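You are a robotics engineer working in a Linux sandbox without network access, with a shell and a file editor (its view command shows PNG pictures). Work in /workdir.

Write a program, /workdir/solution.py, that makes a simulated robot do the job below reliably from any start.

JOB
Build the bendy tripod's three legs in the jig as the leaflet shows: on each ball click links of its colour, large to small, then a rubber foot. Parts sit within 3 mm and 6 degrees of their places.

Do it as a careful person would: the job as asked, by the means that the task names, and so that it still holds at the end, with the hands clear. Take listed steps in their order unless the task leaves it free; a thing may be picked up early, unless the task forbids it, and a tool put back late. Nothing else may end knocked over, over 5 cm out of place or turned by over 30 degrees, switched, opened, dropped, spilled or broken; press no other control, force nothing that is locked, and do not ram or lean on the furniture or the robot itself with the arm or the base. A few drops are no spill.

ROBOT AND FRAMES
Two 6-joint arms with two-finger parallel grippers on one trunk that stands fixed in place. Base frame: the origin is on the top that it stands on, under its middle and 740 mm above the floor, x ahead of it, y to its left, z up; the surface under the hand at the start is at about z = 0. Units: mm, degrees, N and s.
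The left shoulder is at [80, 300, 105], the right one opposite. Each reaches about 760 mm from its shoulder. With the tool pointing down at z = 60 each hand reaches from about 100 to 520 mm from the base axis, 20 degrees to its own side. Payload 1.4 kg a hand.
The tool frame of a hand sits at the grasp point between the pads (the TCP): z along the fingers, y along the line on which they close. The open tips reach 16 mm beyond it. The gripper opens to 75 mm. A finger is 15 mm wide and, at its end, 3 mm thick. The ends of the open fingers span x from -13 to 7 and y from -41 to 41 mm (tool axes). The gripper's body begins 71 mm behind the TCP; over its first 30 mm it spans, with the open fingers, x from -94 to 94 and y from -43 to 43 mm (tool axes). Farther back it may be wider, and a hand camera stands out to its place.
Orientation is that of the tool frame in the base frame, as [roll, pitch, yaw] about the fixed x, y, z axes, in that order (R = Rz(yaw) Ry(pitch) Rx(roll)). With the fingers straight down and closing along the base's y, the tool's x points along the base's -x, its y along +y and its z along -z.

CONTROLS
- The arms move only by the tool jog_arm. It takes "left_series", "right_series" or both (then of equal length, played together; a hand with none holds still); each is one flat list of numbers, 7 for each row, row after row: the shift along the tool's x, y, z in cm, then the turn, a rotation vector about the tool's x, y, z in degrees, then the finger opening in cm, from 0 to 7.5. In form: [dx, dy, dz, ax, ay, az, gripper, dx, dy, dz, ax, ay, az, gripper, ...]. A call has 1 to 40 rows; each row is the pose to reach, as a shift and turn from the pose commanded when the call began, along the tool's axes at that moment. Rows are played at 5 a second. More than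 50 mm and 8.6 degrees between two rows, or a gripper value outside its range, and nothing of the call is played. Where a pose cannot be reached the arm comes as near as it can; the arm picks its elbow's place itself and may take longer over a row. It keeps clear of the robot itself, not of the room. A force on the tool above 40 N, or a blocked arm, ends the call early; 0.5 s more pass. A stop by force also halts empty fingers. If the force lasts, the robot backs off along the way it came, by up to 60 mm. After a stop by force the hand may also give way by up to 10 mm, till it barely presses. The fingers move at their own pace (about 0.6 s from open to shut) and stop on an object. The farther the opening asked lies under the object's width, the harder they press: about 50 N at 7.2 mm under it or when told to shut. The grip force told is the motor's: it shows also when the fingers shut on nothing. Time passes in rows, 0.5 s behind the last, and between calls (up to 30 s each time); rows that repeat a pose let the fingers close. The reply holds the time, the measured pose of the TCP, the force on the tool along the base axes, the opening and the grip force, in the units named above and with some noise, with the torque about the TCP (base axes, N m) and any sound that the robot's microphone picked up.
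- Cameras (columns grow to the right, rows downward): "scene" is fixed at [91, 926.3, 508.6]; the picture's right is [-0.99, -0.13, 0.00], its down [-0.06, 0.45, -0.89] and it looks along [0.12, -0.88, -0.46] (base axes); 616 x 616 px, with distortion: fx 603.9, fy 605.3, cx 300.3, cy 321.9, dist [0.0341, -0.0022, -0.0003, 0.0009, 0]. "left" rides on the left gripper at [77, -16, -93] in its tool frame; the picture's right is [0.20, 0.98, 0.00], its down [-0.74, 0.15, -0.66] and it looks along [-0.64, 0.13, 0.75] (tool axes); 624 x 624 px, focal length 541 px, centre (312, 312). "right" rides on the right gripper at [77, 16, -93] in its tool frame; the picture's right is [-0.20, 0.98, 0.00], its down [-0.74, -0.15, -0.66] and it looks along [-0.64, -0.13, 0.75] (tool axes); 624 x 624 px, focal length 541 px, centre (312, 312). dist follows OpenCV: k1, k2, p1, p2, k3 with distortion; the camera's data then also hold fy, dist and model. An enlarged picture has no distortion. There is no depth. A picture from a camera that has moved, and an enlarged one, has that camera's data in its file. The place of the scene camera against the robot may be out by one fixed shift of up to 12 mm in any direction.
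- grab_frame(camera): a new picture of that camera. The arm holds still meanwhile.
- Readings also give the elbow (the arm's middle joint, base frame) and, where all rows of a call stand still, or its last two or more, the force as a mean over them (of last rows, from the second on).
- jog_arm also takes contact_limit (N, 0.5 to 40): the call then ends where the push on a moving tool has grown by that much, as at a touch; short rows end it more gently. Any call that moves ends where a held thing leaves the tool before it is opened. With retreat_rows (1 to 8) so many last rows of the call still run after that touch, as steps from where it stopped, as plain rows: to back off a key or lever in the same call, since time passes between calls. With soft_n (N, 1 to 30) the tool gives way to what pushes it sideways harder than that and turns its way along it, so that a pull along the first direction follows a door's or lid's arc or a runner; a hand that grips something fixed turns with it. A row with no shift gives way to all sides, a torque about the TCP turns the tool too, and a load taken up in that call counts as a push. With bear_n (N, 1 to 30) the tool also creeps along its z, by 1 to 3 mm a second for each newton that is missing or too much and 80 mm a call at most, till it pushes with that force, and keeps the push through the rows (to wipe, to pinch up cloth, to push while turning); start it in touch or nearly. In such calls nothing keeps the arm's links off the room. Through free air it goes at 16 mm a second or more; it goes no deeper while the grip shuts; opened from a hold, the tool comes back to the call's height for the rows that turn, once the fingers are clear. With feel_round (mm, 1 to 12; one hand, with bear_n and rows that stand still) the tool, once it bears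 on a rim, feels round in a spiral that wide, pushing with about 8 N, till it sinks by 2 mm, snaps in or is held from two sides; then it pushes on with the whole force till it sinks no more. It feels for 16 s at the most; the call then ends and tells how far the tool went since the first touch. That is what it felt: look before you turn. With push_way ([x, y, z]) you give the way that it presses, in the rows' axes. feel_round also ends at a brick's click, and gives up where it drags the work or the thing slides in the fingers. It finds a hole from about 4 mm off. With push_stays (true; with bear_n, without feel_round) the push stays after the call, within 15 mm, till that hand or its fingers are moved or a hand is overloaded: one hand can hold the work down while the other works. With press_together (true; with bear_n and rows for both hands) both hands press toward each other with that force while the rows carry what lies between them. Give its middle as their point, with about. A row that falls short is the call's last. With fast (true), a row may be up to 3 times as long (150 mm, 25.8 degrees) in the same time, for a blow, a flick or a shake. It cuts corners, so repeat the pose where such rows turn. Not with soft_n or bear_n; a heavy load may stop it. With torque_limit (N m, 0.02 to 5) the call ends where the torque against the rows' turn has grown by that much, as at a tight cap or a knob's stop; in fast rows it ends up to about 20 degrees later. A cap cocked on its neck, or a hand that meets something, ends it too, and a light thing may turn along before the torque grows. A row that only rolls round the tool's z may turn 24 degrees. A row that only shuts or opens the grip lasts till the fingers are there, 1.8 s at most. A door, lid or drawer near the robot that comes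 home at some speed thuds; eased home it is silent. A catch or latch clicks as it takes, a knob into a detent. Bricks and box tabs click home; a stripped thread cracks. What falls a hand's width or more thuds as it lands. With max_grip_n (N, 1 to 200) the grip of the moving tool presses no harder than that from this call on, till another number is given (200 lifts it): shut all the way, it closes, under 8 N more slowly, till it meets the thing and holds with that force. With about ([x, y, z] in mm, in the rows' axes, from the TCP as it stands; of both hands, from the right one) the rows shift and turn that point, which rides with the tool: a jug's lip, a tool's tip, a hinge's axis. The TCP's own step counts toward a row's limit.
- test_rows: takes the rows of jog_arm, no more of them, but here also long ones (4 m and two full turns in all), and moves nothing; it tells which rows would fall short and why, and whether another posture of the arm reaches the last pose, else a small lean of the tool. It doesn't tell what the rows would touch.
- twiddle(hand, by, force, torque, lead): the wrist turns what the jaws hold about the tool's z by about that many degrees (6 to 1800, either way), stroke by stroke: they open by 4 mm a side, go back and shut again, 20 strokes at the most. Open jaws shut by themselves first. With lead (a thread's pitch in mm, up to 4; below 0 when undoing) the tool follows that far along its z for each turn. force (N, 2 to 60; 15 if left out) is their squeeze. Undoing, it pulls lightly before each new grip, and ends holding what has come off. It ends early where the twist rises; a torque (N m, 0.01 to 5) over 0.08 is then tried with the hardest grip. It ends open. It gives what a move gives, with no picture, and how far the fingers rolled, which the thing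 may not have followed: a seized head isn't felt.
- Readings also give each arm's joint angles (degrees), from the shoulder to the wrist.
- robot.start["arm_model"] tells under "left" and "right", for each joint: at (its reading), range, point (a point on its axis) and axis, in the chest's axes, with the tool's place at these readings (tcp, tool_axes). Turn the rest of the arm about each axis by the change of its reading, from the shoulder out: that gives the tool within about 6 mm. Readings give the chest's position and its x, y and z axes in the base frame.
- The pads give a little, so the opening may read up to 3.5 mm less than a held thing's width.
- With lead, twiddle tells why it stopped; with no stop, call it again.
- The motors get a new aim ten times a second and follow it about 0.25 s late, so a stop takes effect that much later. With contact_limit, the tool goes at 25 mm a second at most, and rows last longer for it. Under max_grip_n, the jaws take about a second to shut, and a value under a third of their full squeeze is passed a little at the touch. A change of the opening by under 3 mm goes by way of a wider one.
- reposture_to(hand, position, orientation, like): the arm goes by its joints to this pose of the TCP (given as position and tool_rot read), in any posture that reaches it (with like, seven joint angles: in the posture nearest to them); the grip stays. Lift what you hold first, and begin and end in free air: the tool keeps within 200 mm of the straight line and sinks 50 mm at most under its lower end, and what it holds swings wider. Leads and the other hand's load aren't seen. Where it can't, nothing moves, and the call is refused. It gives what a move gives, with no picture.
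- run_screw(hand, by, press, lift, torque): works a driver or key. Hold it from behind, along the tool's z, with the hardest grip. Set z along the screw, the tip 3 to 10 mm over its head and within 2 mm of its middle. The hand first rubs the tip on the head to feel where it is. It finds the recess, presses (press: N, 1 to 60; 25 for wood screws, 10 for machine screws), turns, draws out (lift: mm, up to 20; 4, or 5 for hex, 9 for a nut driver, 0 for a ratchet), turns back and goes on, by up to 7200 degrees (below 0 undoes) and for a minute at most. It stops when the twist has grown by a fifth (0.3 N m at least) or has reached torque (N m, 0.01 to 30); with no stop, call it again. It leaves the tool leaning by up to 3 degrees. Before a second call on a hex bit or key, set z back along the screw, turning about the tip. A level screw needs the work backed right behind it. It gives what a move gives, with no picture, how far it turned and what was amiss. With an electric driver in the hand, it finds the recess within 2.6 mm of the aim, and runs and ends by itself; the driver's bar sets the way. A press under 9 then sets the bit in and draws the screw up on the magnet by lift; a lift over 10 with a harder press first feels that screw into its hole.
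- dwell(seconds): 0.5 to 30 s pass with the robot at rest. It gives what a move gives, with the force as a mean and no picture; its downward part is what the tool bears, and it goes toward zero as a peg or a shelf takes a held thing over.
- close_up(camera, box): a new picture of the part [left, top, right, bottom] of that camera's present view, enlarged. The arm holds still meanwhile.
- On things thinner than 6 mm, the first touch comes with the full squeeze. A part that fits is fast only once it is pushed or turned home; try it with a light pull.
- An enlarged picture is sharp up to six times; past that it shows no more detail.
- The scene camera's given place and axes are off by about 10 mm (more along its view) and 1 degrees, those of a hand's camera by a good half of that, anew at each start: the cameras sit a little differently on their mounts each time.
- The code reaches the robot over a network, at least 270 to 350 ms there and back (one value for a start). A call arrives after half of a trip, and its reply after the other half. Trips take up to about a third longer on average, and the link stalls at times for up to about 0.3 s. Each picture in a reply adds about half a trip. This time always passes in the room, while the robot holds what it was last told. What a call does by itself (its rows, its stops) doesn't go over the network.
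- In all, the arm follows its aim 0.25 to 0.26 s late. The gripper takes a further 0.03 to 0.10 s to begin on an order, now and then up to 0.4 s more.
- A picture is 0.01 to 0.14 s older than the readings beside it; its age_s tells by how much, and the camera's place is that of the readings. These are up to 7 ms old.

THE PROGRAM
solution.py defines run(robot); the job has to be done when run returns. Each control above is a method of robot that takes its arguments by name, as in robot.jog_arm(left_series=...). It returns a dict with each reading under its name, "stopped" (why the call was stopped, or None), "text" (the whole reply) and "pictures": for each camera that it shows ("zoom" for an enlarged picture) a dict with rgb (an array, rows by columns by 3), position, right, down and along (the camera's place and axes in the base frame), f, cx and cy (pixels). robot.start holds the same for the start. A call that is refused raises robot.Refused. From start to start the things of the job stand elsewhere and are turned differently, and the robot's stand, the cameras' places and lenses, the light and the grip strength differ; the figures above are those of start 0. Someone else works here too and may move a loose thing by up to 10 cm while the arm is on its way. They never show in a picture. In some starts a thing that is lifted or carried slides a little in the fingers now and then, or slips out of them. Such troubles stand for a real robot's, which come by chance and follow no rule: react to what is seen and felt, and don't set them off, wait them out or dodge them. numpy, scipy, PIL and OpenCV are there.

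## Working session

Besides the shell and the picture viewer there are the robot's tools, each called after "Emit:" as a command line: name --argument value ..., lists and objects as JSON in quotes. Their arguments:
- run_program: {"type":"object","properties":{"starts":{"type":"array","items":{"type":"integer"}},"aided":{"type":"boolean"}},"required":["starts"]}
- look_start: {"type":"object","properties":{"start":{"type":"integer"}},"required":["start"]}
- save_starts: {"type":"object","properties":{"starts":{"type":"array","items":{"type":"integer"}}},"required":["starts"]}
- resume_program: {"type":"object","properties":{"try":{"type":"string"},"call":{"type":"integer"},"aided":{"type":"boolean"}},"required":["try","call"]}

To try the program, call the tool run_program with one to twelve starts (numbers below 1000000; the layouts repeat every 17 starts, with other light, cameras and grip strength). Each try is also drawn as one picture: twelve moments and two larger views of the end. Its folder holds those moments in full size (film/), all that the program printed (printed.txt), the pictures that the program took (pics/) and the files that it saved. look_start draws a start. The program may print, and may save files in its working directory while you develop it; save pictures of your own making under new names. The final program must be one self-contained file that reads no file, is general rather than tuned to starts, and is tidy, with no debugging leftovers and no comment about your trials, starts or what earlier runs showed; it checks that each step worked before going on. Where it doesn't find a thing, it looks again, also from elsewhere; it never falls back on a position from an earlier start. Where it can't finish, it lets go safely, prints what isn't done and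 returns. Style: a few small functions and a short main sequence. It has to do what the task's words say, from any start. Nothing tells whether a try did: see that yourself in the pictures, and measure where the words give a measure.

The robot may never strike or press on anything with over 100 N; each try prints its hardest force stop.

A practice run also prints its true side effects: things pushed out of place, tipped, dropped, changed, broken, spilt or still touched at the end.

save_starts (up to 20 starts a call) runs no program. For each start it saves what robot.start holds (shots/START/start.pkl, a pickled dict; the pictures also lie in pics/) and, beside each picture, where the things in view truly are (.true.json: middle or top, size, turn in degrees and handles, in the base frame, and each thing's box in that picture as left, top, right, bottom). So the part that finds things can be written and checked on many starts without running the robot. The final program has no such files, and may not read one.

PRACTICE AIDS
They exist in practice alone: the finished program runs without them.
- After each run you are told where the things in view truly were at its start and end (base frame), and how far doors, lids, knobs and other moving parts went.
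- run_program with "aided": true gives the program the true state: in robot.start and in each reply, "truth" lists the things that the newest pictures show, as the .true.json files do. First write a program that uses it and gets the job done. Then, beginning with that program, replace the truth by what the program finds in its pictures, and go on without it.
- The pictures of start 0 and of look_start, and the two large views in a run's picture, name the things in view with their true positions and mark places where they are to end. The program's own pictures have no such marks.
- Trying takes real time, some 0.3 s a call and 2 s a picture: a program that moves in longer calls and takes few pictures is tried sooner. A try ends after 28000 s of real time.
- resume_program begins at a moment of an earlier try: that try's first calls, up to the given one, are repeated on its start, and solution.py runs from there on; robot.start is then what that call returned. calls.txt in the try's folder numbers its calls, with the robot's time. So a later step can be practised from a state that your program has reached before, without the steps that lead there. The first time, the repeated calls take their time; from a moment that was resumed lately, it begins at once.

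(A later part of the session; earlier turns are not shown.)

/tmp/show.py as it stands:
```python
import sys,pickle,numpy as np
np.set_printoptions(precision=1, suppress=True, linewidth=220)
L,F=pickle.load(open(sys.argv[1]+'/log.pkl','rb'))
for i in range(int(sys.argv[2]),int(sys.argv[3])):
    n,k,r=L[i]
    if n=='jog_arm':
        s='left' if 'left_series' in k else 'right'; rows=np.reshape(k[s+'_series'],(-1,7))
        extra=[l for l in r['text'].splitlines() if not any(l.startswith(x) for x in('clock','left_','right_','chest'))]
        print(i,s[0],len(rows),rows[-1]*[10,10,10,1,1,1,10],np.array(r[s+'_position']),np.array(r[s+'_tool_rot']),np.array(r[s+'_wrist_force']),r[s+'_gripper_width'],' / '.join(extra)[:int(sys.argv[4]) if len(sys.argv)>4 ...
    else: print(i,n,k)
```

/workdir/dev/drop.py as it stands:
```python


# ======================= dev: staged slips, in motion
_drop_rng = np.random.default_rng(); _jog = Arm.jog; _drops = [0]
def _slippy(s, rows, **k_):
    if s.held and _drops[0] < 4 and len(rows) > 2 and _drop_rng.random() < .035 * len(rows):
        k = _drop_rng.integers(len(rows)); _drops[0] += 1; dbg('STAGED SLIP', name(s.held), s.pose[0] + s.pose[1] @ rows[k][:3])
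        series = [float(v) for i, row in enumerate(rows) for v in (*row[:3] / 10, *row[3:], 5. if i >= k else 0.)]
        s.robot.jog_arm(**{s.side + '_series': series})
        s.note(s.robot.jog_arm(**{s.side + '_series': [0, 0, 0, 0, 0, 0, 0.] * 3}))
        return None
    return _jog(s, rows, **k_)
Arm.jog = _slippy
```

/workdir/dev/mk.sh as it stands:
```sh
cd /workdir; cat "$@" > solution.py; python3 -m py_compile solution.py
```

View /workdir/pics/a.png

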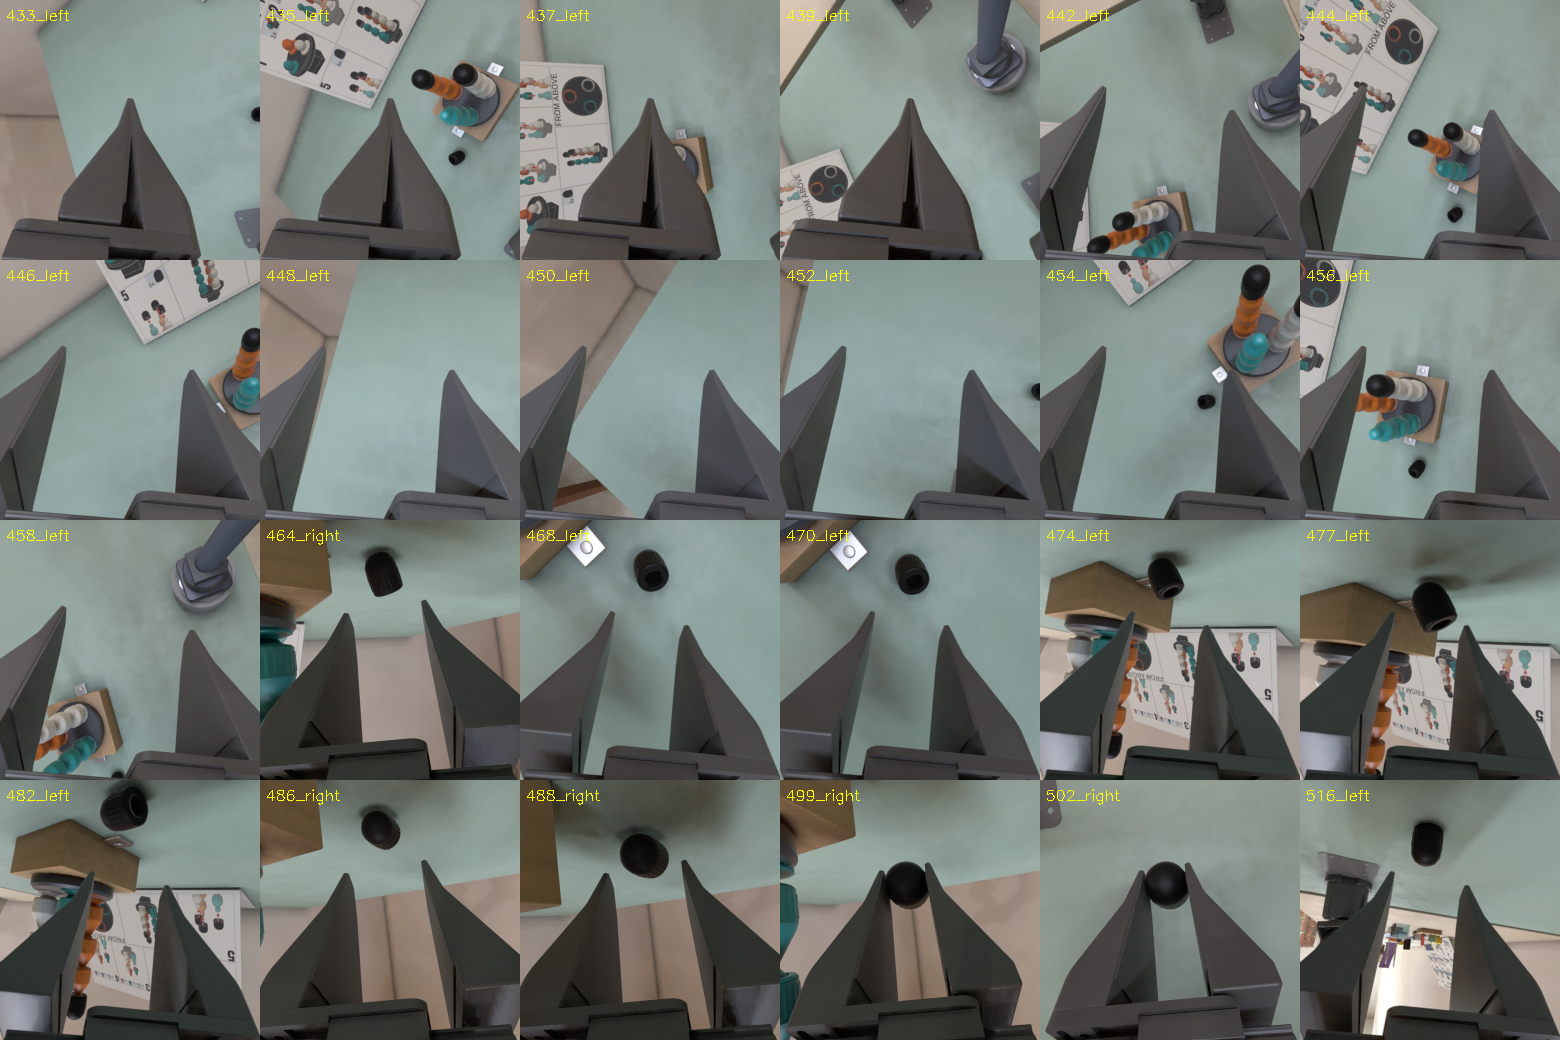

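Emit:
run_program --starts '[109,110,111,112,113,114,115,116,117]'

```text
start 109: the program ran to its end; ended at 605 s after 427 calls; force stops 0; side effects: none; picture: runs/036_start109/film.png
truly, at the start (base frame, mm): large orange link middle [375.0, 278.0, 27.0], turned -132.0 degrees; medium orange link middle [248.0, -226.0, 25.0], turned 143.0 degrees; small orange link middle [354.0, 83.0, 22.0], turned -119.0 degrees; rubber foot middle [268.0, -166.0, 15.0], turned 64.0 degrees; large teal link middle [461.0, -201.0, 27.0], turned 105.0 degrees; medium teal link middle [219.0, 207.0, 25.0], turned 57.0 degrees; small teal link middle [364.0, -19.0, 22.0], turned -65.0 degrees; rubber foot middle [163.0, 188.0, 15.0], turned -89.0 degrees; large white link middle [176.0, 25.0, 27.0], turned 40.0 degrees; medium white link middle [459.0, -335.0, 25.0], turned -20.0 degrees; small white link middle [356.0, -202.0, 22.0], turned 173.0 degrees; rubber foot middle [242.0, 86.0, 15.0], turned 19.0 degrees; leaflet middle [572.0, 80.0, 133.0], turned -89.0 degrees; bendy tripod head middle [279.0, -20.0, 46.0], turned -90.0 degrees
truly, at the end (base frame, mm): large orange link middle [310.0, -20.0, 95.0], turned -179.0 degrees; medium orange link middle [310.0, -20.0, 135.0], turned -168.0 degrees; small orange link middle [310.0, -20.0, 170.0], turned -93.0 degrees; rubber foot middle [310.0, -20.0, 197.0], turned 79.0 degrees; large teal link middle [263.0, 7.0, 95.0], turned 90.0 degrees; medium teal link middle [263.0, 7.0, 135.0], turned 10.0 degrees; small teal link middle [263.0, 7.0, 170.0], turned 24.0 degrees; rubber foot middle [263.0, -47.0, 197.0], turned -85.0 degrees; large white link middle [263.0, -47.0, 95.0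], turned 22.0 degrees; medium white link middle [263.0, -47.0, 135.0], turned 46.0 degrees; small white link middle [263.0, -47.0, 170.0], turned -154.0 degrees; rubber foot middle [263.0, 7.0, 197.0], turned 14.0 degrees; bendy tripod head middle [279.0, -20.0, 46.0], turned -90.0 degrees
All three legs are built.

start 110: the program ran to its end; ended at 602 s after 419 calls; force stops 0; side effects: none; picture: runs/036_start110/film.png
truly, at the start (base frame, mm): medium orange link middle [312.0, -171.0, 25.0], turned -37.0 degrees; small orange link middle [373.0, 296.0, 22.0], turned -34.0 degrees; rubber foot middle [303.0, -245.0, 15.0], turned -143.0 degrees; large teal link middle [208.0, -286.0, 27.0], turned -89.0 degrees; small teal link middle [372.0, -263.0, 22.0], turned -142.0 degrees; rubber foot middle [514.0, 267.0, 15.0], turned -85.0 degrees; large white link middle [292.0, 229.0, 27.0], turned 25.0 degrees; medium white link middle [190.0, 45.0, 25.0], turned 74.0 degrees; small white link middle [407.0, -75.0, 22.0], turned -158.0 degrees; rubber foot middle [33.0, 77.0, 15.0], turned 69.0 degrees; bendy tripod head middle [279.0, -20.0, 46.0], turned -90.0 degrees; leaflet middle [564.0, -1.0, 133.0], turned -83.0 degrees
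truly, at the end (base frame, mm): large orange link middle [310.0, -20.0, 95.0], turned -28.0 degrees; medium orange link middle [310.0, -20.0, 135.0], turned -16.0 degrees; small orange link middle [310.0, -20.0, 170.0], turned -85.0 degrees; rubber foot middle [264.0, 6.0, 197.0], turned -98.0 degrees; small teal link middle [264.0, 6.0, 170.0], turned -94.0 degrees; rubber foot middle [310.0, -20.0, 197.0], turned -140.0 degrees; medium white link middle [264.0, -47.0, 135.0], turned 42.0 degrees; small white link middle [264.0, -47.0, 170.0], turned -141.0 degrees; rubber foot middle [264.0, -47.0, 197.0], turned 137.0 degrees
All three legs are built.

start 111: the program ran to its end; ended at 748 s after 499 calls; force stops 0; side effects: none; picture: runs/036_start111/film.png
truly, at the start (base frame, mm): large orange link middle [317.0, 393.0, 27.0], turned 60.0 degrees; medium orange link middle [311.0, 315.0, 25.0], turned 47.0 degrees; small orange link middle [348.0, 127.0, 22.0], turned -164.0 degrees; rubber foot middle [375.0, -80.0, 15.0], turned 107.0 degrees; large teal link middle [202.0, -194.0, 27.0], turned 27.0 degrees; medium teal link middle [144.0, 158.0, 25.0], turned 95.0 degrees; small teal link middle [151.0, 79.0, 22.0], turned -178.0 degrees; rubber foot middle [193.0, 403.0, 15.0], turned -133.0 degrees; large white link middle [415.0, 479.0, 27.0], turned -25.0 degrees; medium white link middle [232.0, -100.0, 25.0], turned -76.0 degrees; small white link middle [239.0, 258.0, 22.0], turned -7.0 degrees; rubber foot middle [214.0, 350.0, 15.0], turned -21.0 degrees; leaflet middle [538.0, 171.0, 133.0], turned -92.0 degrees; bendy tripod head middle [229.0, 130.0, 46.0], turned -90.0 degrees
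truly, at the end (base frame, mm): large orange link middle [261.0, 129.0, 95.0], turned 2.0 degrees; medium orange link middle [261.0, 129.0, 135.0], turned 5.0 degrees; small orange link middle [261.0, 129.0, 170.0], turned -162.0 degrees; rubber foot middle [261.0, 129.0, 197.0], turned 118.0 degrees; large teal link middle [214.0, 156.0, 95.0], turned 38.0 degrees; medium teal link middle [214.0, 156.0, 135.0], turned 42.0 degrees; small teal link middle [214.0, 156.0, 170.0], turned 170.0 degrees; rubber foot middle [214.0, 156.0, 197.0], turned 120.0 degrees; large white link middle [214.0, 103.0, 95.0], turned -59.0 degrees; medium white link middle [214.0, 103.0, 135.0], turned -72.0 degrees; small white link middle [214.0, 103.0, 170.0], turned -67.0 degrees; rubber foot middle [214.0, 103.0, 197.0], turned -118.0 degrees; bendy tripod head middle [230.0, 129.0, 46.0], turned -90.0 degrees; leaflet middle [538.0, 171.0, 133.0], turned -92.0 degrees; dive filter middle [272.0, -795.0, 35.0], turned -90.0 degrees; anti-fog insert middle [310.0, -795.0, 26.0], turned -90.0 degrees
Setback: the large white link slipped out.
All three legs are built.

start 112: the program ran to its end; ended at 627 s after 423 calls; force stops 0; side effects: none; picture: runs/036_start112/film.png
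truly, at the start (base frame, mm): large orange link middle [408.0, 359.0, 27.0], turned -98.0 degrees; medium orange link middle [237.0, -412.0, 25.0], turned -112.0 degrees; small orange link middle [251.0, -166.0, 22.0], turned -144.0 degrees; rubber foot middle [353.0, -147.0, 15.0], turned 124.0 degrees; large teal link middle [365.0, -334.0, 27.0], turned 133.0 degrees; medium teal link middle [213.0, 103.0, 25.0], turned 57.0 degrees; small teal link middle [313.0, -219.0, 22.0], turned 14.0 degrees; rubber foot middle [403.0, -98.0, 15.0], turned 24.0 degrees; large white link middle [212.0, 257.0, 27.0], turned 85.0 degrees; medium white link middle [186.0, -395.0, 25.0], turned -8.0 degrees; small white link middle [246.0, 170.0, 22.0], turned -169.0 degrees; leaflet middle [586.0, 113.0, 133.0], turned -90.0 degrees; bendy tripod head middle [279.0, -20.0, 46.0], turned -90.0 degrees
truly, at the end (base frame, mm): large orange link middle [310.0, -20.0, 95.0], turned -161.0 degrees; medium orange link middle [310.0, -20.0, 135.0], turned -15.0 degrees; small orange link middle [310.0, -20.0, 170.0], turned -131.0 degrees; rubber foot middle [264.0, 7.0, 197.0], turned 153.0 degrees; large teal link middle [264.0, 7.0, 95.0], turned 144.0 degrees; medium teal link middle [264.0, 7.0, 135.0], turned 54.0 degrees; small teal link middle [264.0, 7.0, 170.0], turned 55.0 degrees; rubber foot middle [264.0, -46.0, 197.0], turned 46.0 degrees; large white link middle [264.0, -46.0, 95.0], turned -49.0 degrees; medium white link middle [264.0, -46.0, 135.0], turned 119.0 degrees; small white link middle [264.0, -46.0, 170.0], turned 174.0 degrees; rubber foot middle [310.0, -20.0, 197.0], turned -85.0 degrees; bendy tripod head middle [279.0, -20.0, 46.0], turned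 -91.0 degrees
All three legs are built.

start 113: the program ran to its end; ended at 576 s after 415 calls; force stops 0; side effects: none; picture: runs/036_start113/film.png
truly, at the start (base frame, mm): large orange link middle [134.0, 141.0, 27.0], turned -49.0 degrees; medium orange link middle [317.0, -295.0, 25.0], turned 127.0 degrees; small orange link middle [341.0, 499.0, 22.0], turned -114.0 degrees; rubber foot middle [117.0, -171.0, 15.0], turned -100.0 degrees; large teal link middle [276.0, -200.0, 27.0], turned -44.0 degrees; small teal link middle [285.0, -119.0, 22.0], turned -90.0 degrees; rubber foot middle [157.0, 403.0, 15.0], turned -157.0 degrees; large white link middle [310.0, 336.0, 27.0], turned -84.0 degrees; medium white link middle [415.0, 84.0, 25.0], turned 55.0 degrees; small white link middle [213.0, -55.0, 22.0], turned 162.0 degrees; rubber foot middle [251.0, 301.0, 15.0], turned -79.0 degrees; bendy tripod head middle [279.0, 80.0, 46.0], turned -90.0 degrees; leaflet middle [564.0, 36.0, 133.0], turned -93.0 degrees
truly, at the end (base frame, mm): large orange link middle [311.0, 79.0, 95.0], turned -56.0 degrees; medium orange link middle [311.0, 79.0, 135.0], turned 180.0 degrees; small orange link middle [311.0, 79.0, 170.0], turned 169.0 degrees; rubber foot middle [311.0, 79.0, 197.0], turned -43.0 degrees; large teal link middle [264.0, 106.0, 95.0], turned -35.0 degrees; medium teal link middle [264.0, 106.0, 135.0], turned -105.0 degrees; small teal link middle [264.0, 106.0, 170.0], turned -72.0 degrees; rubber foot middle [264.0, 106.0, 197.0], turned 84.0 degrees; large white link middle [264.0, 53.0, 95.0], turned -90.0 degrees; medium white link middle [264.0, 53.0, 135.0], turned 59.0 degrees; small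 white link middle [264.0, 53.0, 170.0], turned 178.0 degrees; rubber foot middle [264.0, 53.0, 197.0], turned -152.0 degrees; bendy tripod head middle [280.0, 79.0, 46.0], turned -90.0 degrees
All three legs are built.

start 114: the program ran to its end; ended at 573 s after 406 calls; force stops 0; side effects: none; picture: runs/036_start114/film.png
truly, at the start (base frame, mm): large orange link middle [149.0, 194.0, 27.0], turned 147.0 degrees; medium orange link middle [261.0, 197.0, 25.0], turned 16.0 degrees; small orange link middle [188.0, 73.0, 22.0], turned 175.0 degrees; rubber foot middle [239.0, -276.0, 15.0], turned -161.0 degrees; small teal link middle [357.0, -234.0, 22.0], turned -110.0 degrees; rubber foot middle [197.0, 137.0, 15.0], turned -170.0 degrees; large white link middle [404.0, 212.0, 27.0], turned 111.0 degrees; medium white link middle [329.0, -85.0, 25.0], turned -6.0 degrees; small white link middle [404.0, 49.0, 22.0], turned 152.0 degrees; rubber foot middle [326.0, 270.0, 15.0], turned 39.0 degrees; leaflet middle [565.0, 159.0, 133.0], turned -88.0 degrees; bendy tripod head middle [279.0, 80.0, 46.0], turned -90.0 degrees
truly, at the end (base frame, mm): large orange link middle [310.0, 80.0, 95.0], turned 126.0 degrees; medium orange link middle [310.0, 80.0, 135.0], turned -6.0 degrees; small orange link middle [310.0, 80.0, 170.0], turned 165.0 degrees; rubber foot middle [264.0, 107.0, 197.0], turned -132.0 degrees; large teal link middle [264.0, 107.0, 95.0], turned -140.0 degrees; medium teal link middle [264.0, 107.0, 135.0], turned 74.0 degrees; small teal link middle [264.0, 107.0, 170.0], turned -93.0 degrees; rubber foot middle [263.0, 54.0, 197.0], turned 160.0 degrees; large white link middle [263.0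, 54.0, 95.0], turned 133.0 degrees; medium white link middle [263.0, 54.0, 135.0], turned 15.0 degrees; small white link middle [263.0, 54.0, 170.0], turned 165.0 degrees; rubber foot middle [310.0, 80.0, 197.0], turned 3.0 degrees; bendy tripod head middle [279.0, 80.0, 46.0], turned -91.0 degrees; leaflet middle [565.0, 159.0, 133.0], turned -88.0 degrees
All three legs are built.

start 115: the program ran to its end; ended at 672 s after 466 calls; force stops 0; side effects: none; picture: runs/036_start115/film.png
truly, at the start (base frame, mm): large orange link middle [317.0, 260.0, 27.0], turned -108.0 degrees; medium orange link middle [113.0, -126.0, 25.0], turned -146.0 degrees; small orange link middle [198.0, 400.0, 22.0], turned -1.0 degrees; rubber foot middle [289.0, -172.0, 15.0], turned -47.0 degrees; large teal link middle [133.0, 43.0, 27.0], turned -50.0 degrees; medium teal link middle [176.0, 106.0, 25.0], turned 67.0 degrees; small teal link middle [173.0, -90.0, 22.0], turned -69.0 degrees; rubber foot middle [329.0, 315.0, 15.0], turned 171.0 degrees; medium white link middle [300.0, -290.0, 25.0], turned -24.0 degrees; small white link middle [424.0, -30.0, 22.0], turned 136.0 degrees; rubber foot middle [229.0, 509.0, 15.0], turned 18.0 degrees; bendy tripod head middle [279.0, 80.0, 46.0], turned -90.0 degrees; leaflet middle [588.0, 83.0, 133.0], turned -86.0 degrees
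truly, at the end (base frame, mm): large orange link middle [311.0, 80.0, 95.0], turned -141.0 degrees; medium orange link middle [311.0, 80.0, 135.0], turned -97.0 degrees; small orange link middle [311.0, 80.0, 170.0], turned -111.0 degrees; rubber foot middle [264.0, 53.0, 197.0], turned -33.0 degrees; large teal link middle [264.0, 107.0, 95.0], turned -33.0 degrees; medium teal link middle [264.0, 107.0, 135.0], turned 91.0 degrees; small teal link middle [264.0, 107.0, 170.0], turned -47.0 degrees; rubber foot middle [311.0, 80.0, 197.0], turned 126.0 degrees; large white link middle [264.0, 53.0, 95.0], turned 94.0 degrees; medium white link middle [264.0, 53.0, 135.0], turned 53.0 degrees; small white link middle [264.0, 53.0, 170.0], turned 104.0 degrees; rubber foot middle [264.0, 107.0, 197.0], turned -79.0 degrees; bendy tripod head middle [280.0, 80.0, 46.0], turned -90.0 degrees
Setback: a part has been moved.
All three legs are built.

start 116: the program ran to its end; ended at 608 s after 438 calls; force stops 0; side effects: none; picture: runs/036_start116/film.png
truly, at the start (base frame, mm): large orange link middle [224.0, 318.0, 27.0], turned -105.0 degrees; medium orange link middle [185.0, 216.0, 25.0], turned 92.0 degrees; small orange link middle [292.0, 532.0, 22.0], turned 0.0 degrees; rubber foot middle [133.0, 42.0, 15.0], turned 149.0 degrees; large teal link middle [340.0, 3.0, 27.0], turned -124.0 degrees; medium teal link middle [294.0, 367.0, 25.0], turned 103.0 degrees; small teal link middle [424.0, 54.0, 22.0], turned -103.0 degrees; rubber foot middle [365.0, 285.0, 15.0], turned -93.0 degrees; large white link middle [307.0, 484.0, 27.0], turned 174.0 degrees; medium white link middle [411.0, 211.0, 25.0], turned -30.0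 degrees; small white link middle [197.0, -54.0, 22.0], turned -49.0 degrees; rubber foot middle [148.0, 104.0, 15.0], turned 29.0 degrees; leaflet middle [588.0, 197.0, 133.0], turned -94.0 degrees; bendy tripod head middle [279.0, 130.0, 46.0], turned -90.0 degrees
truly, at the end (base frame, mm): large orange link middle [310.0, 129.0, 95.0], turned -170.0 degrees; medium orange link middle [310.0, 129.0, 135.0], turned 98.0 degrees; small orange link middle [310.0, 129.0, 170.0], turned -73.0 degrees; rubber foot middle [310.0, 129.0, 197.0], turned -174.0 degrees; large teal link middle [264.0, 156.0, 95.0], turned -150.0 degrees; medium teal link middle [264.0, 156.0, 135.0], turned 34.0 degrees; small teal link middle [264.0, 156.0, 170.0], turned -129.0 degrees; rubber foot middle [264.0, 156.0, 197.0], turned -123.0 degrees; large white link middle [264.0, 103.0, 95.0], turned 108.0 degrees; medium white link middle [264.0, 103.0, 135.0], turned -21.0 degrees; small white link middle [264.0, 103.0, 170.0], turned -24.0 degrees; rubber foot middle [264.0, 103.0, 197.0], turned 15.0 degrees; bendy tripod head middle [279.0, 129.0, 46.0], turned -90.0 degrees; dive filter middle [322.0, -795.0, 35.0], turned -90.0 degrees
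All three legs are built.

start 117: the program ran to its end; ended at 699 s after 498 calls; force stops 0; side effects: none; picture: runs/036_start117/film.png
truly, at the start (base frame, mm): large orange link middle [381.0, 361.0, 27.0], turned 162.0 degrees; medium orange link middle [227.0, 192.0, 25.0], turned -162.0 degrees; small orange link middle [286.0, 283.0, 22.0], turned 46.0 degrees; rubber foot middle [253.0, -10.0, 15.0], turned 157.0 degrees; large teal link middle [213.0, 25.0, 27.0], turned 71.0 degrees; medium teal link middle [474.0, 387.0, 25.0], turned -2.0 degrees; small teal link middle [155.0, 111.0, 22.0], turned -59.0 degrees; rubber foot middle [569.0, 309.0, 15.0], turned -89.0 degrees; large white link middle [368.0, -1.0, 27.0], turned -45.0 degrees; medium white link middle [165.0, -40.0, 25.0], turned -63.0 degrees; small white link middle [57.0, 77.0, 22.0], turned -9.0 degrees; rubber foot middle [419.0, 467.0, 15.0], turned 132.0 degrees; bendy tripod head middle [325.0, 142.0, 46.0], turned -135.0 degrees; leaflet middle [497.0, -102.0, 133.0], turned -136.0 degrees
truly, at the end (base frame, mm): large orange link middle [347.0, 120.0, 95.0], turned 119.0 degrees; medium orange link middle [347.0, 120.0, 135.0], turned -176.0 degrees; small orange link middle [347.0, 120.0, 170.0], turned 18.0 degrees; rubber foot middle [347.0, 120.0, 197.0], turned -177.0 degrees; large teal link middle [333.0, 172.0, 95.0], turned 85.0 degrees; medium teal link middle [333.0, 172.0, 135.0], turned -61.0 degrees; small teal link middle [333.0, 172.0, 170.0], turned -50.0 degrees; rubber foot middle [333.0, 172.0, 197.0], turned -115.0 degrees; large white link middle [295.0, 134.0, 95.0], turned 10.0 degrees; medium white link middle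 [295.0, 134.0, 135.0], turned -25.0 degrees; small white link middle [295.0, 134.0, 170.0], turned 77.0 degrees; rubber foot middle [295.0, 134.0, 197.0], turned 132.0 degrees; bendy tripod head middle [325.0, 142.0, 46.0], turned -135.0 degrees; leaflet middle [497.0, -102.0, 133.0], turned -136.0 degrees
Setback: the rubber foot slipped out.
All three legs are built.
```

```bash
cd /workdir; for r in 036_start111 036_start117; do n=$(grep -m1 dwell runs/$r/calls.txt | cut -d' ' -f1); sed -n "$((n-7)),$((n+1))p" runs/$r/calls.txt | awk '{printf "%s:%s:%s ",$1,$2,substr($4,1,4)}'; echo; head -$n runs/$r/calls.txt | grep -c grab; done; cat > /tmp/two.py <<'E'
import glob,cv2,numpy as np
rows=[]
for run in ('runs/036_start111','runs/036_start117'):
    C=open(run+'/calls.txt').read().splitlines(); n=next(i for i,l in enumerate(C) if 'dwell' in l); k=sum('grab' in l for l in C[:n])+3
    F=sorted(glob.glob(run+'/pics/*.png'),key=lambda f:int(f.split('/')[-1].split('_')[0]))
    rows.append(np.hstack([cv2.resize(((cv2.imread(F[k+d])/255)**.75*255).astype(np.uint8),(250,250),interpolation=cv2.INTER_AREA) for d in (-1,1,5,11,13)]))
cv2.imwrite('pics/a.png',np.vstack(rows))
E
python3 /tmp/two.py
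```

```text
93:162.8:grab 94:164.3:jog_ 95:165.7:jog_ 96:166.7:jog_ 97:168.3:jog_ 98:168.6:grab 99:172.5:jog_ 100:174.3:dwel 101:175.6:jog_ 
35
355:485.2:jog_ 356:486.2:jog_ 357:487.6:jog_ 358:488.7:jog_ 359:490.3:jog_ 360:490.7:grab 361:494.1:jog_ 362:495.9:dwel 363:497.1:jog_ 
89
```

View /workdir/pics/a.png

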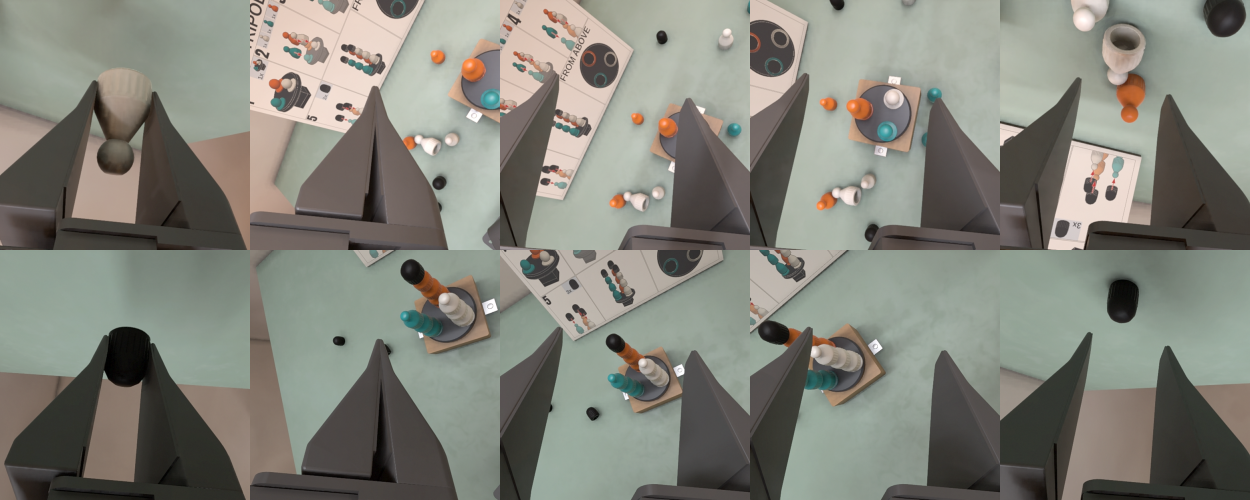

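```bash
cd /workdir; sed -i 's/< .035 \* len(rows)/< .03 * len(rows)/; s/len(rows) > 2 and/len(rows) > 4 and/' dev/drop.py; sh dev/mk.sh src/[a-z]_*.py dev/hook.py dev/drop.py
```

```text
(no output)
```

Emit:
run_program --starts '[18,20,23,26,29,31]' --aided true

```text
start 18: the program ran to its end; ended at 853 s after 580 calls; force stops 0; side effects: none; picture: runs/037_start18/film.png
truly, at the start (base frame, mm): large orange link middle [320.0, 295.0, 27.0], turned -158.0 degrees; medium orange link middle [341.0, -268.0, 25.0], turned -100.0 degrees; small orange link middle [175.0, -81.0, 22.0], turned -15.0 degrees; rubber foot middle [340.0, -177.0, 15.0], turned -78.0 degrees; large teal link middle [174.0, -389.0, 27.0], turned -66.0 degrees; medium teal link middle [250.0, 79.0, 25.0], turned -116.0 degrees; small teal link middle [183.0, -200.0, 22.0], turned -129.0 degrees; rubber foot middle [200.0, 297.0, 15.0], turned -160.0 degrees; large white link middle [116.0, 35.0, 27.0], turned -31.0 degrees; medium white link middle [386.0, 42.0, 25.0], turned 163.0 degrees; small white link middle [276.0, -160.0, 22.0], turned -116.0 degrees; rubber foot middle [279.0, 154.0, 15.0], turned 170.0 degrees; leaflet middle [557.0, -29.0, 133.0], turned -88.0 degrees; bendy tripod head middle [279.0, -20.0, 46.0], turned -90.0 degrees
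truly, at the end (base frame, mm): large orange link middle [310.0, -20.0, 95.0], turned 152.0 degrees; medium orange link middle [310.0, -20.0, 135.0], turned -57.0 degrees; small orange link middle [310.0, -20.0, 170.0], turned -90.0 degrees; rubber foot middle [310.0, -20.0, 197.0], turned -52.0 degrees; large teal link middle [264.0, 7.0, 95.0], turned 109.0 degrees; medium teal link middle [264.0, 7.0, 135.0], turned -99.0 degrees; small teal link middle [264.0, 7.0, 170.0], turned -89.0 degrees; rubber foot middle [264.0, -47.0, 197.0], turned 130.0 degrees; large white link middle [264.0, -47.0, 95.0], turned -60.0 degrees; medium white link middle [264.0, -47.0, 135.0], turned 127.0 degrees; small white link middle [264.0, -47.0, 170.0], turned -98.0 degrees; rubber foot middle [264.0, 7.0, 197.0], turned 145.0 degrees; bendy tripod head middle [279.0, -20.0, 46.0], turned -90.0 degrees
Setback: the small orange link slipped out.
Setback: the rubber foot slipped out.
Setback: the rubber foot slipped out.
Setback: the rubber foot slipped out.
All three legs are built.

start 20: the program ran to its end; ended at 1083 s after 638 calls; force stops 0; side effects: none; picture: runs/037_start20/film.png
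truly, at the start (base frame, mm): large orange link middle [247.0, 439.0, 27.0], turned -174.0 degrees; medium orange link middle [220.0, -46.0, 25.0], turned -68.0 degrees; small orange link middle [245.0, 242.0, 22.0], turned 49.0 degrees; rubber foot middle [453.0, -78.0, 15.0], turned 58.0 degrees; large teal link middle [321.0, -128.0, 27.0], turned 41.0 degrees; medium teal link middle [113.0, 446.0, 25.0], turned 164.0 degrees; rubber foot middle [147.0, 396.0, 15.0], turned 23.0 degrees; large white link middle [351.0, 208.0, 27.0], turned -73.0 degrees; medium white link middle [123.0, 20.0, 25.0], turned -2.0 degrees; small white link middle [347.0, 80.0, 22.0], turned -66.0 degrees; rubber foot middle [176.0, 286.0, 15.0], turned -51.0 degrees; leaflet middle [538.0, 216.0, 133.0], turned -85.0 degrees; bendy tripod head middle [229.0, 130.0, 46.0], turned -90.0 degrees
truly, at the end (base frame, mm): large orange link middle [260.0, 130.0, 95.0], turned 113.0 degrees; medium orange link middle [260.0, 130.0, 135.0], turned -43.0 degrees; small orange link middle [260.0, 130.0, 170.0], turned 13.0 degrees; rubber foot middle [260.0, 130.0, 197.0], turned 63.0 degrees; large teal link middle [214.0, 157.0, 95.0], turned 62.0 degrees; medium teal link middle [214.0, 157.0, 135.0], turned 112.0 degrees; small teal link middle [214.0, 157.0, 170.0], turned 132.0 degrees; rubber foot middle [214.0, 157.0, 197.0], turned -83.0 degrees; large white link middle [132.0, 229.0, 14.0], turned 179.0 degrees; medium white link middle [123.0, 20.0, 25.0], turned -2.0 degrees; small white link middle [347.0, 80.0, 22.0], turned -66.0 degrees; rubber foot middle [176.0, 286.0, 15.0], turned -51.0 degrees; bendy tripod head middle [229.0, 130.0, 46.0], turned -90.0 degrees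; leaflet middle [538.0, 216.0, 133.0], turned -85.0 degrees; dive filter middle [272.0, -795.0, 35.0], turned -90.0 degrees
Setback: the large white link slipped out.
Setback: a part has been moved.
Setback: a part has been moved.
Setback: the right arm was held up.
Setback: the right arm was held up.
Setback: the right arm was held up.
Setback: the right arm was held up.
Setback: the right arm was held up.
Setback: the right arm was held up.
Setback: the right arm was held up.
Setback: the right arm was held up.
Setback: the right arm was held up.
Setback: a part has been moved.
Setback: the small teal link slipped out.
Setback: the fingers did not close on the small teal link.
Setback: the small teal link slipped out.
Setback: the small teal link slipped out.
Setback: a part has been moved.
Not done: large of the white leg, medium of the white leg, small of the white leg, foot of the white leg.

start 23: the program ran to its end; ended at 926 s after 584 calls; force stops 0; side effects: none; picture: runs/037_start23/film.png
truly, at the start (base frame, mm): large orange link middle [324.0, 281.0, 27.0], turned -57.0 degrees; medium orange link middle [436.0, 46.0, 25.0], turned -86.0 degrees; small orange link middle [221.0, -59.0, 22.0], turned -54.0 degrees; rubber foot middle [467.0, -275.0, 15.0], turned 35.0 degrees; large teal link middle [305.0, -331.0, 27.0], turned -134.0 degrees; medium teal link middle [340.0, -66.0, 25.0], turned 95.0 degrees; small teal link middle [395.0, 102.0, 22.0], turned 122.0 degrees; rubber foot middle [327.0, 165.0, 15.0], turned 55.0 degrees; large white link middle [118.0, -11.0, 27.0], turned 54.0 degrees; medium white link middle [228.0, -143.0, 25.0], turned 110.0 degrees; small white link middle [196.0, 128.0,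 22.0], turned 43.0 degrees; rubber foot middle [157.0, 197.0, 15.0], turned 2.0 degrees; leaflet middle [571.0, 105.0, 133.0], turned -92.0 degrees; bendy tripod head middle [279.0, 30.0, 46.0], turned -90.0 degrees
truly, at the end (base frame, mm): large orange link middle [310.0, 30.0, 95.0], turned -99.0 degrees; medium orange link middle [310.0, 30.0, 135.0], turned -99.0 degrees; small orange link middle [310.0, 30.0, 170.0], turned -54.0 degrees; rubber foot middle [310.0, 30.0, 197.0], turned 85.0 degrees; large teal link middle [264.0, 57.0, 95.0], turned -6.0 degrees; medium teal link middle [264.0, 57.0, 135.0], turned 78.0 degrees; small teal link middle [264.0, 57.0, 170.0], turned -113.0 degrees; rubber foot middle [225.0, 213.0, 13.0], turned 64.0 degrees; large white link middle [264.0, 4.0, 95.0], turned 24.0 degrees; medium white link middle [117.0, -238.0, 13.0], turned 90.0 degrees; small white link middle [196.0, 128.0, 22.0], turned 43.0 degrees; rubber foot middle [264.0, 57.0, 197.0], turned -39.0 degrees; bendy tripod head middle [279.0, 30.0, 46.0], turned -90.0 degrees
Setback: the medium white link slipped out.
Setback: the medium white link is out of reach.
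Setback: the small teal link slipped out.
Setback: the small teal link slipped out.
Setback: the rubber foot slipped out.
Not done: medium of the white leg, small of the white leg, foot of the white leg.

start 26: the program ran to its end; ended at 641 s after 455 calls; force stops 0; side effects: none; picture: runs/037_start26/film.png
truly, at the start (base frame, mm): large orange link middle [317.0, 393.0, 27.0], turned 60.0 degrees; medium orange link middle [311.0, 315.0, 25.0], turned 47.0 degrees; small orange link middle [348.0, 127.0, 22.0], turned -164.0 degrees; rubber foot middle [375.0, -80.0, 15.0], turned 107.0 degrees; medium teal link middle [144.0, 158.0, 25.0], turned 95.0 degrees; small teal link middle [151.0, 79.0, 22.0], turned -178.0 degrees; rubber foot middle [193.0, 403.0, 15.0], turned -133.0 degrees; large white link middle [415.0, 479.0, 27.0], turned -25.0 degrees; medium white link middle [232.0, -100.0, 25.0], turned -76.0 degrees; small white link middle [239.0, 258.0, 22.0], turned -7.0 degrees; rubber foot middle [214.0, 350.0, 15.0], turned -21.0 degrees; leaflet middle [538.0, 171.0, 133.0], turned -92.0 degrees; bendy tripod head middle [229.0, 130.0, 46.0], turned -90.0 degrees
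truly, at the end (base frame, mm): large orange link middle [261.0, 129.0, 95.0], turned 2.0 degrees; medium orange link middle [261.0, 129.0, 135.0], turned 6.0 degrees; small orange link middle [261.0, 129.0, 170.0], turned -163.0 degrees; rubber foot middle [261.0, 129.0, 197.0], turned 118.0 degrees; large teal link middle [214.0, 156.0, 95.0], turned 38.0 degrees; medium teal link middle [214.0, 156.0, 135.0], turned 71.0 degrees; small teal link middle [214.0, 156.0, 170.0], turned 170.0 degrees; rubber foot middle [214.0, 156.0, 197.0], turned 120.0 degrees; large white link middle [214.0, 103.0, 95.0], turned -56.0 degrees; medium white link middle [214.0, 103.0, 135.0], turned -72.0 degrees; small white link middle [214.0, 103.0, 170.0], turned -68.0 degrees; rubber foot middle [214.0, 103.0, 197.0], turned -118.0 degrees; bendy tripod head middle [230.0, 129.0, 46.0], turned -90.0 degrees; leaflet middle [538.0, 171.0, 133.0], turned -92.0 degrees; dive filter middle [272.0, -795.0, 35.0], turned -90.0 degrees; anti-fog insert middle [310.0, -795.0, 26.0], turned -90.0 degrees
Setback: the medium teal link slipped out.
All three legs are built.

start 29: the program ran to its end; ended at 832 s after 506 calls; force stops 0; side effects: none; picture: runs/037_start29/film.png
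truly, at the start (base frame, mm): medium orange link middle [261.0, 197.0, 25.0], turned 16.0 degrees; small orange link middle [188.0, 73.0, 22.0], turned 175.0 degrees; rubber foot middle [239.0, -276.0, 15.0], turned -161.0 degrees; medium teal link middle [261.0, 484.0, 25.0], turned 177.0 degrees; small teal link middle [357.0, -234.0, 22.0], turned -110.0 degrees; rubber foot middle [197.0, 137.0, 15.0], turned -170.0 degrees; large white link middle [404.0, 212.0, 27.0], turned 111.0 degrees; medium white link middle [329.0, -85.0, 25.0], turned -6.0 degrees; small white link middle [404.0, 49.0, 22.0], turned 152.0 degrees; rubber foot middle [326.0, 270.0, 15.0], turned 39.0 degrees; leaflet middle [565.0, 159.0, 133.0], turned -88.0 degrees; bendy tripod head middle [279.0, 80.0, 46.0], turned -90.0 degrees
truly, at the end (base frame, mm): large orange link middle [310.0, 80.0, 95.0], turned 127.0 degrees; medium orange link middle [310.0, 80.0, 135.0], turned -5.0 degrees; small orange link middle [310.0, 80.0, 170.0], turned 165.0 degrees; rubber foot middle [239.0, -276.0, 15.0], turned -161.0 degrees; large teal link middle [264.0, 106.0, 95.0], turned -140.0 degrees; medium teal link middle [264.0, 106.0, 135.0], turned 17.0 degrees; small teal link middle [264.0, 106.0, 170.0], turned -60.0 degrees; rubber foot middle [264.0, 106.0, 197.0], turned 167.0 degrees; large white link middle [264.0, 53.0, 95.0], turned 134.0 degrees; medium white link middle [165.0, 334.0, 25.0], turned 175.0 degrees; small white link middle [404.0, 49.0, 22.0], turned 152.0 degrees; rubber foot middle [310.0, 80.0, 197.0], turned 4.0 degrees; bendy tripod head middle [279.0, 80.0, 46.0], turned -90.0 degrees; leaflet middle [565.0, 159.0, 133.0], turned -88.0 degrees
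Setback: the medium white link slipped out.
Setback: the left arm finds no free way.
Setback: the left arm finds no free way.
Setback: the left arm finds no free way.
Setback: the left arm finds no free way.
Setback: the left arm finds no free way.
Setback: the left arm finds no free way.
Setback: the left arm finds no free way.
Setback: the left arm finds no free way.
Setback: the left arm finds no free way.
Setback: the left arm finds no free way.
Setback: the left arm finds no free way.
Setback: the medium white link slipped out.
Setback: the medium teal link slipped out.
Setback: the fingers did not close on the medium teal link.
Setback: the medium teal link slipped out.
Not done: medium of the white leg, small of the white leg, foot of the white leg.

start 31: the program ran to its end; ended at 790 s after 533 calls; force stops 0; side effects: none; picture: runs/037_start31/film.png
truly, at the start (base frame, mm): large orange link middle [224.0, 318.0, 27.0], turned -105.0 degrees; medium orange link middle [185.0, 216.0, 25.0], turned 92.0 degrees; small orange link middle [292.0, 532.0, 22.0], turned 0.0 degrees; rubber foot middle [133.0, 42.0, 15.0], turned 149.0 degrees; large teal link middle [340.0, 3.0, 27.0], turned -124.0 degrees; medium teal link middle [294.0, 367.0, 25.0], turned 103.0 degrees; small teal link middle [424.0, 54.0, 22.0], turned -103.0 degrees; rubber foot middle [365.0, 285.0, 15.0], turned -93.0 degrees; large white link middle [307.0, 484.0, 27.0], turned 174.0 degrees; medium white link middle [411.0, 211.0, 25.0], turned -30.0 degrees; small white link middle [197.0, -54.0, 22.0], turned -49.0 degrees; rubber foot middle [148.0, 104.0, 15.0], turned 29.0 degrees; leaflet middle [588.0, 197.0, 133.0], turned -94.0 degrees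; bendy tripod head middle [279.0, 130.0, 46.0], turned -90.0 degrees
truly, at the end (base frame, mm): large orange link middle [310.0, 130.0, 95.0], turned -163.0 degrees; medium orange link middle [310.0, 130.0, 135.0], turned 61.0 degrees; small orange link middle [310.0, 130.0, 170.0], turned -72.0 degrees; rubber foot middle [310.0, 130.0, 197.0], turned -175.0 degrees; medium teal link middle [294.0, 367.0, 25.0], turned 103.0 degrees; small teal link middle [424.0, 54.0, 22.0], turned -103.0 degrees; rubber foot middle [365.0, 285.0, 15.0], turned -93.0 degrees; large white link middle [264.0, 103.0, 95.0], turned 108.0 degrees; medium white link middle [264.0, 103.0, 135.0], turned -21.0 degrees; small white link middle [264.0, 103.0, 170.0], turned -25.0 degrees; bendy tripod head middle [279.0, 129.0, 46.0], turned -90.0 degrees
Setback: the large teal link slipped out.
Setback: the right arm was held up.
Setback: the right arm was held up.
Setback: the right arm was held up.
Setback: the right arm was held up.
Setback: the right arm was held up.
Setback: the right arm was held up.
Setback: the right arm was held up.
Setback: the right arm was held up.
Setback: the right arm was held up.
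Setback: the right arm was held up.
Setback: the right arm was held up.
Not done: large of the teal leg, medium of the teal leg, small of the teal leg, foot of the teal leg.
```

```bash
cd /workdir; cp keep/final2.py solution.py
```

```text
(no output)
```

```bash
cd /workdir; for s in 20 23 29 31; do echo == $s; grep "STAGED\|found\|SETBACK\|DRAW\|PICK\|DOWN" runs/037_start$s/dbg.txt | grep -v "in pick" | grep -m1 -A13 "STAGED" | cut -c1-135 | head -$([ $s = 23 ] && echo 2 || echo 14); done
```

```text
== 20
101 STAGED SLIP large white link [192.3 152.1 153.1]
105   SETBACK in click_on the large white link slipped out 
135   found [(array([130.1, 203.5,  20.7]), array([ 0. ,  1. , -0.2]), np.float64(0.78))] others []
135 PICK large white link [130.1 203.5  20.7] [ 0.   1.  -0.2] right 45 clock 239.1
139   SETBACK in close_in a part has been moved 
139 PICK large white link [130.1 203.5  20.7] [ 0.   1.  -0.2] right 45 clock 258.7
141   SETBACK in close_in a part has been moved 
141 PICK large white link [130.1 203.5  20.7] [ 0.   1.  -0.2] right 45 clock 263.7
148   SETBACK in close_in the right arm was held up 
148 PICK large white link [130.6 203.3  20.7] [ 0.   1.  -0.2] right 45 clock 275.7
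155   SETBACK in close_in the right arm was held up 
155 PICK large white link [130.8 203.2  20.7] [ 0.   1.  -0.2] right 45 clock 287.7
162   SETBACK in close_in the right arm was held up 
162 PICK large white link [130.9 203.2  20.7] [ 0.   1.  -0.2] right 45 clock 300.1
== 23
321 STAGED SLIP small teal link [253.8 121.4 211.6]
325   SETBACK in click_on the small teal link slipped out 
== 29
186 STAGED SLIP medium white link [272.3  23.5 165.4]
190   SETBACK in click_on the medium white link slipped out 
219   found [(array([ 294.5, -121.4,   18.2]), array([ 0.2,  1. , -0.2]), np.float64(0.75))] others []
219 PICK medium white link [ 294.5 -121.4   18.2] [ 0.2  1.  -0.2] left 45 clock 349.9
230 DOWN (array([ 92., 116.,   0.]), Approach(cost=np.float64(7.727233494188285), tilt=np.float64(-40.0), azimuth=np.float64(-171.85165
230 DOWN (array([ 92., 116.,   0.]), Approach(cost=np.float64(7.727233494188285), tilt=np.float64(-40.0), azimuth=np.float64(-171.85165
230 DOWN (array([ 92., 116.,   0.]), Approach(cost=np.float64(7.727233494188285), tilt=np.float64(-40.0), azimuth=np.float64(-171.85165
230 DOWN (array([ 92., 116.,   0.]), Approach(cost=np.float64(7.727233494188285), tilt=np.float64(-40.0), azimuth=np.float64(-171.85165
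230 DOWN (array([ 92., 116.,   0.]), Approach(cost=np.float64(7.727233494188285), tilt=np.float64(-40.0), azimuth=np.float64(-171.85165
230 DOWN (array([ 92., 116.,   0.]), Approach(cost=np.float64(7.727233494188285), tilt=np.float64(-40.0), azimuth=np.float64(-171.85165
230 DOWN (array([ 92., 116.,   0.]), Approach(cost=np.float64(7.727233494188285), tilt=np.float64(-40.0), azimuth=np.float64(-171.85165
230 DOWN (array([ 92., 116.,   0.]), Approach(cost=np.float64(7.727233494188285), tilt=np.float64(-40.0), azimuth=np.float64(-171.85165
230 DOWN (array([ 92., 116.,   0.]), Approach(cost=np.float64(7.727233494188285), tilt=np.float64(-40.0), azimuth=np.float64(-171.85165
230 DOWN (array([ 92., 116.,   0.]), Approach(cost=np.float64(7.727233494188285), tilt=np.float64(-40.0), azimuth=np.float64(-171.85165
== 31
140 STAGED SLIP large teal link [268.7 152.2 186.1]
144   SETBACK in click_on the large teal link slipped out 
201   found [] others []
229   found [(array([ 87.3, 181.2,  20.7]), array([ 0.7,  0.7, -0.2]), np.float64(0.8))] others []
229 DRAW large teal link [ 87.3 181.2  20.7] [ 0.7  0.7 -0.2] right 32 121.80623708474585 2.394304606700942 [-30.7 -57.3   0. ]
240   SETBACK in close_in the right arm was held up 
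240   SETBACK in draw_out the right arm was held up 
240 DRAW large teal link [ 86.3 179.8  20.7] [ 0.7  0.7 -0.2] right 38 121.901624007036 0.5818248181004071 [  2.2 -65.    0. ]
252   SETBACK in close_in the right arm was held up 
252   SETBACK in draw_out the right arm was held up 
252 DRAW large teal link [ 86.4 179.5  20.7] [ 0.7  0.7 -0.2] right 32 121.91891534521308 2.0610966128178037 [-30.6 -57.3   0. ]
261   SETBACK in close_in the right arm was held up 
261   SETBACK in draw_out the right arm was held up 
261 DRAW large teal link [ 86.4 179.5  20.7] [ 0.7  0.7 -0.2] right 27 121.9364301645884 7.7783715873443935 [-30.6 -57.4   0. ]
```

```bash
cd /workdir; python3 /tmp/show.py runs/037_start20 141 148 170 | cut -c1-290; python3 /tmp/show.py runs/037_start31 233 240 170 | cut -c1-290; grep -m4 "STAGED\|found\|reach" runs/037_start23/dbg.txt | cut -c1-200; sed -n 1p runs/037_start20/dbg.txt | cut -c100-420
```

```text
141 grab_frame {'camera': 'right'}
142 r 1 [ 2.6  0.7  0.5 -0.   0.2  0.1 50. ] [128.8 176.4  91. ] [-177.1   48.7  -72.5] [-1.1 -2.3  0.5] 49.9 right joints allow a turn about the tool's z of: [140.0, -90.0]
143 grab_frame {'camera': 'right'}
144 r 1 [-7.7 -2.5 -5.7 -0.4 -0.4 -0.6 50. ] [129.8 177.6  98.8] [-176.8   48.8  -71.7] [1.2 3.6 0. ] 49.9 right joints allow a turn about the tool's z of: [140.0, -90.0]
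145 r 3 [ 0.5  2.1 46.5 -0.3 -0.4  0.1 50. ] [123.2 202.6  75.3] [-177.1   49.2  -71.6] [ 0.2 -0.5  0.1] 49.9 right hand out of reach, approached as far as the arm can: row 3 (row 3: the arm would meet the robot's body; short by 7.0 mm and 0.0 degrees) / right joints allow a turn
146 r 1 [-0.1  1.3  9.3  0.1 -0.   0.1 50. ] [123.4 203.6  75.4] [-177.    49.2  -71.5] [-0.4 -1.  -0.5] 49.9 right hand out of reach, approached as far as the arm can: row 1 (row 1: the arm would meet the robot's body; short by 10.0 mm and 0.0 degrees) / right joints allow a tur
147 r 3 [ -6.3  -0.3 -39.8   0.2   0.1   0.1  50. ] [128.8 182.1 105.1] [-176.8   49.5  -71.7] [ 0.   2.9 -0.1] 49.9 right joints allow a turn about the tool's z of: [140.0, -90.0]
233 grab_frame {'camera': 'right'}
234 r 1 [-5.8 -4.3  0.2  0.7 -0.5  0.2 71. ] [127.2 161.3  85.3] [178.9  32.4 -58.8] [-0.4 -2.5 -0.8] 70.9 right joints allow a turn about the tool's z of: [160.0, -80.0]
235 r 3 [-0.6 -0.7 46.7  0.1  0.1  0.1 71. ] [114.1 183.   49. ] [178.8  32.5 -59.5] [-1.4 -3.3 -1.1] 70.9 right joints allow a turn about the tool's z of: [10.0, -50.0]
236 grab_frame {'camera': 'right'}
237 r 2 [-0.4  0.4 22.9  0.   0.  -0.5 71. ] [110.5 188.   36.2] [178.7  32.4 -59.2] [ 0.  -0.2  1.2] 70.9 right hand out of reach, approached as far as the arm can: row 2 (row 2: the arm would meet the robot's body; short by 9.0 mm and 0.0 degrees) / right joints allow a turn
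238 r 1 [-0.6 -0.5  7.7  0.1  0.1 -0.2 71. ] [110.5 188.   36.2] [178.7  32.4 -59.2] [-0.3 -0.4  0.1] 70.9 right hand out of reach, approached as far as the arm can: row 1 (row 1: the arm would meet the robot's body; short by 8.0 mm and 0.0 degrees) / right joints allow a turn
239 r 4 [ -3.5   0.5 -62.    0.1   0.1  -0.2  71. ] [127.  164.2  85.5] [178.8  31.8 -59.1] [-0.4 -0.2 -0.7] 70.9 right joints allow a turn about the tool's z of: [160.0, -80.0]
256   found [(array([ 127.5, -217.3,   18.2]), array([-0.4, -0.9, -0.2]), np.float64(0.67))] others []
321 STAGED SLIP small teal link [253.8 121.4 211.6]
354   found [(array([217.2, 278.9,  16. ]), array([ 0.4, -0.9, -0.2]), np.float64(0.83))] others [('medium white link', array([ 127. , -216.9,   18.2]), np.float64(0.67))]
364 STAGED SLIP small teal link [282.1 308.7  94.6]
, np.float64(4.0)) 12 [-0.5 -0.4 -0.8 -3.9  1.3  0.4  0.4  0.3  0.4  0.1  5.   3.9 -0.   0.6 -0.1 -0.5 -0.7  1.2  1.4] [-0.3 -0.6  0.2  4.3  0.7 -1.2  0.4  0.4  0.5  0.3 -9.1  0.1 15.7  0.1 -0.1  0.2  0.7 -1.2 -1.4]
```

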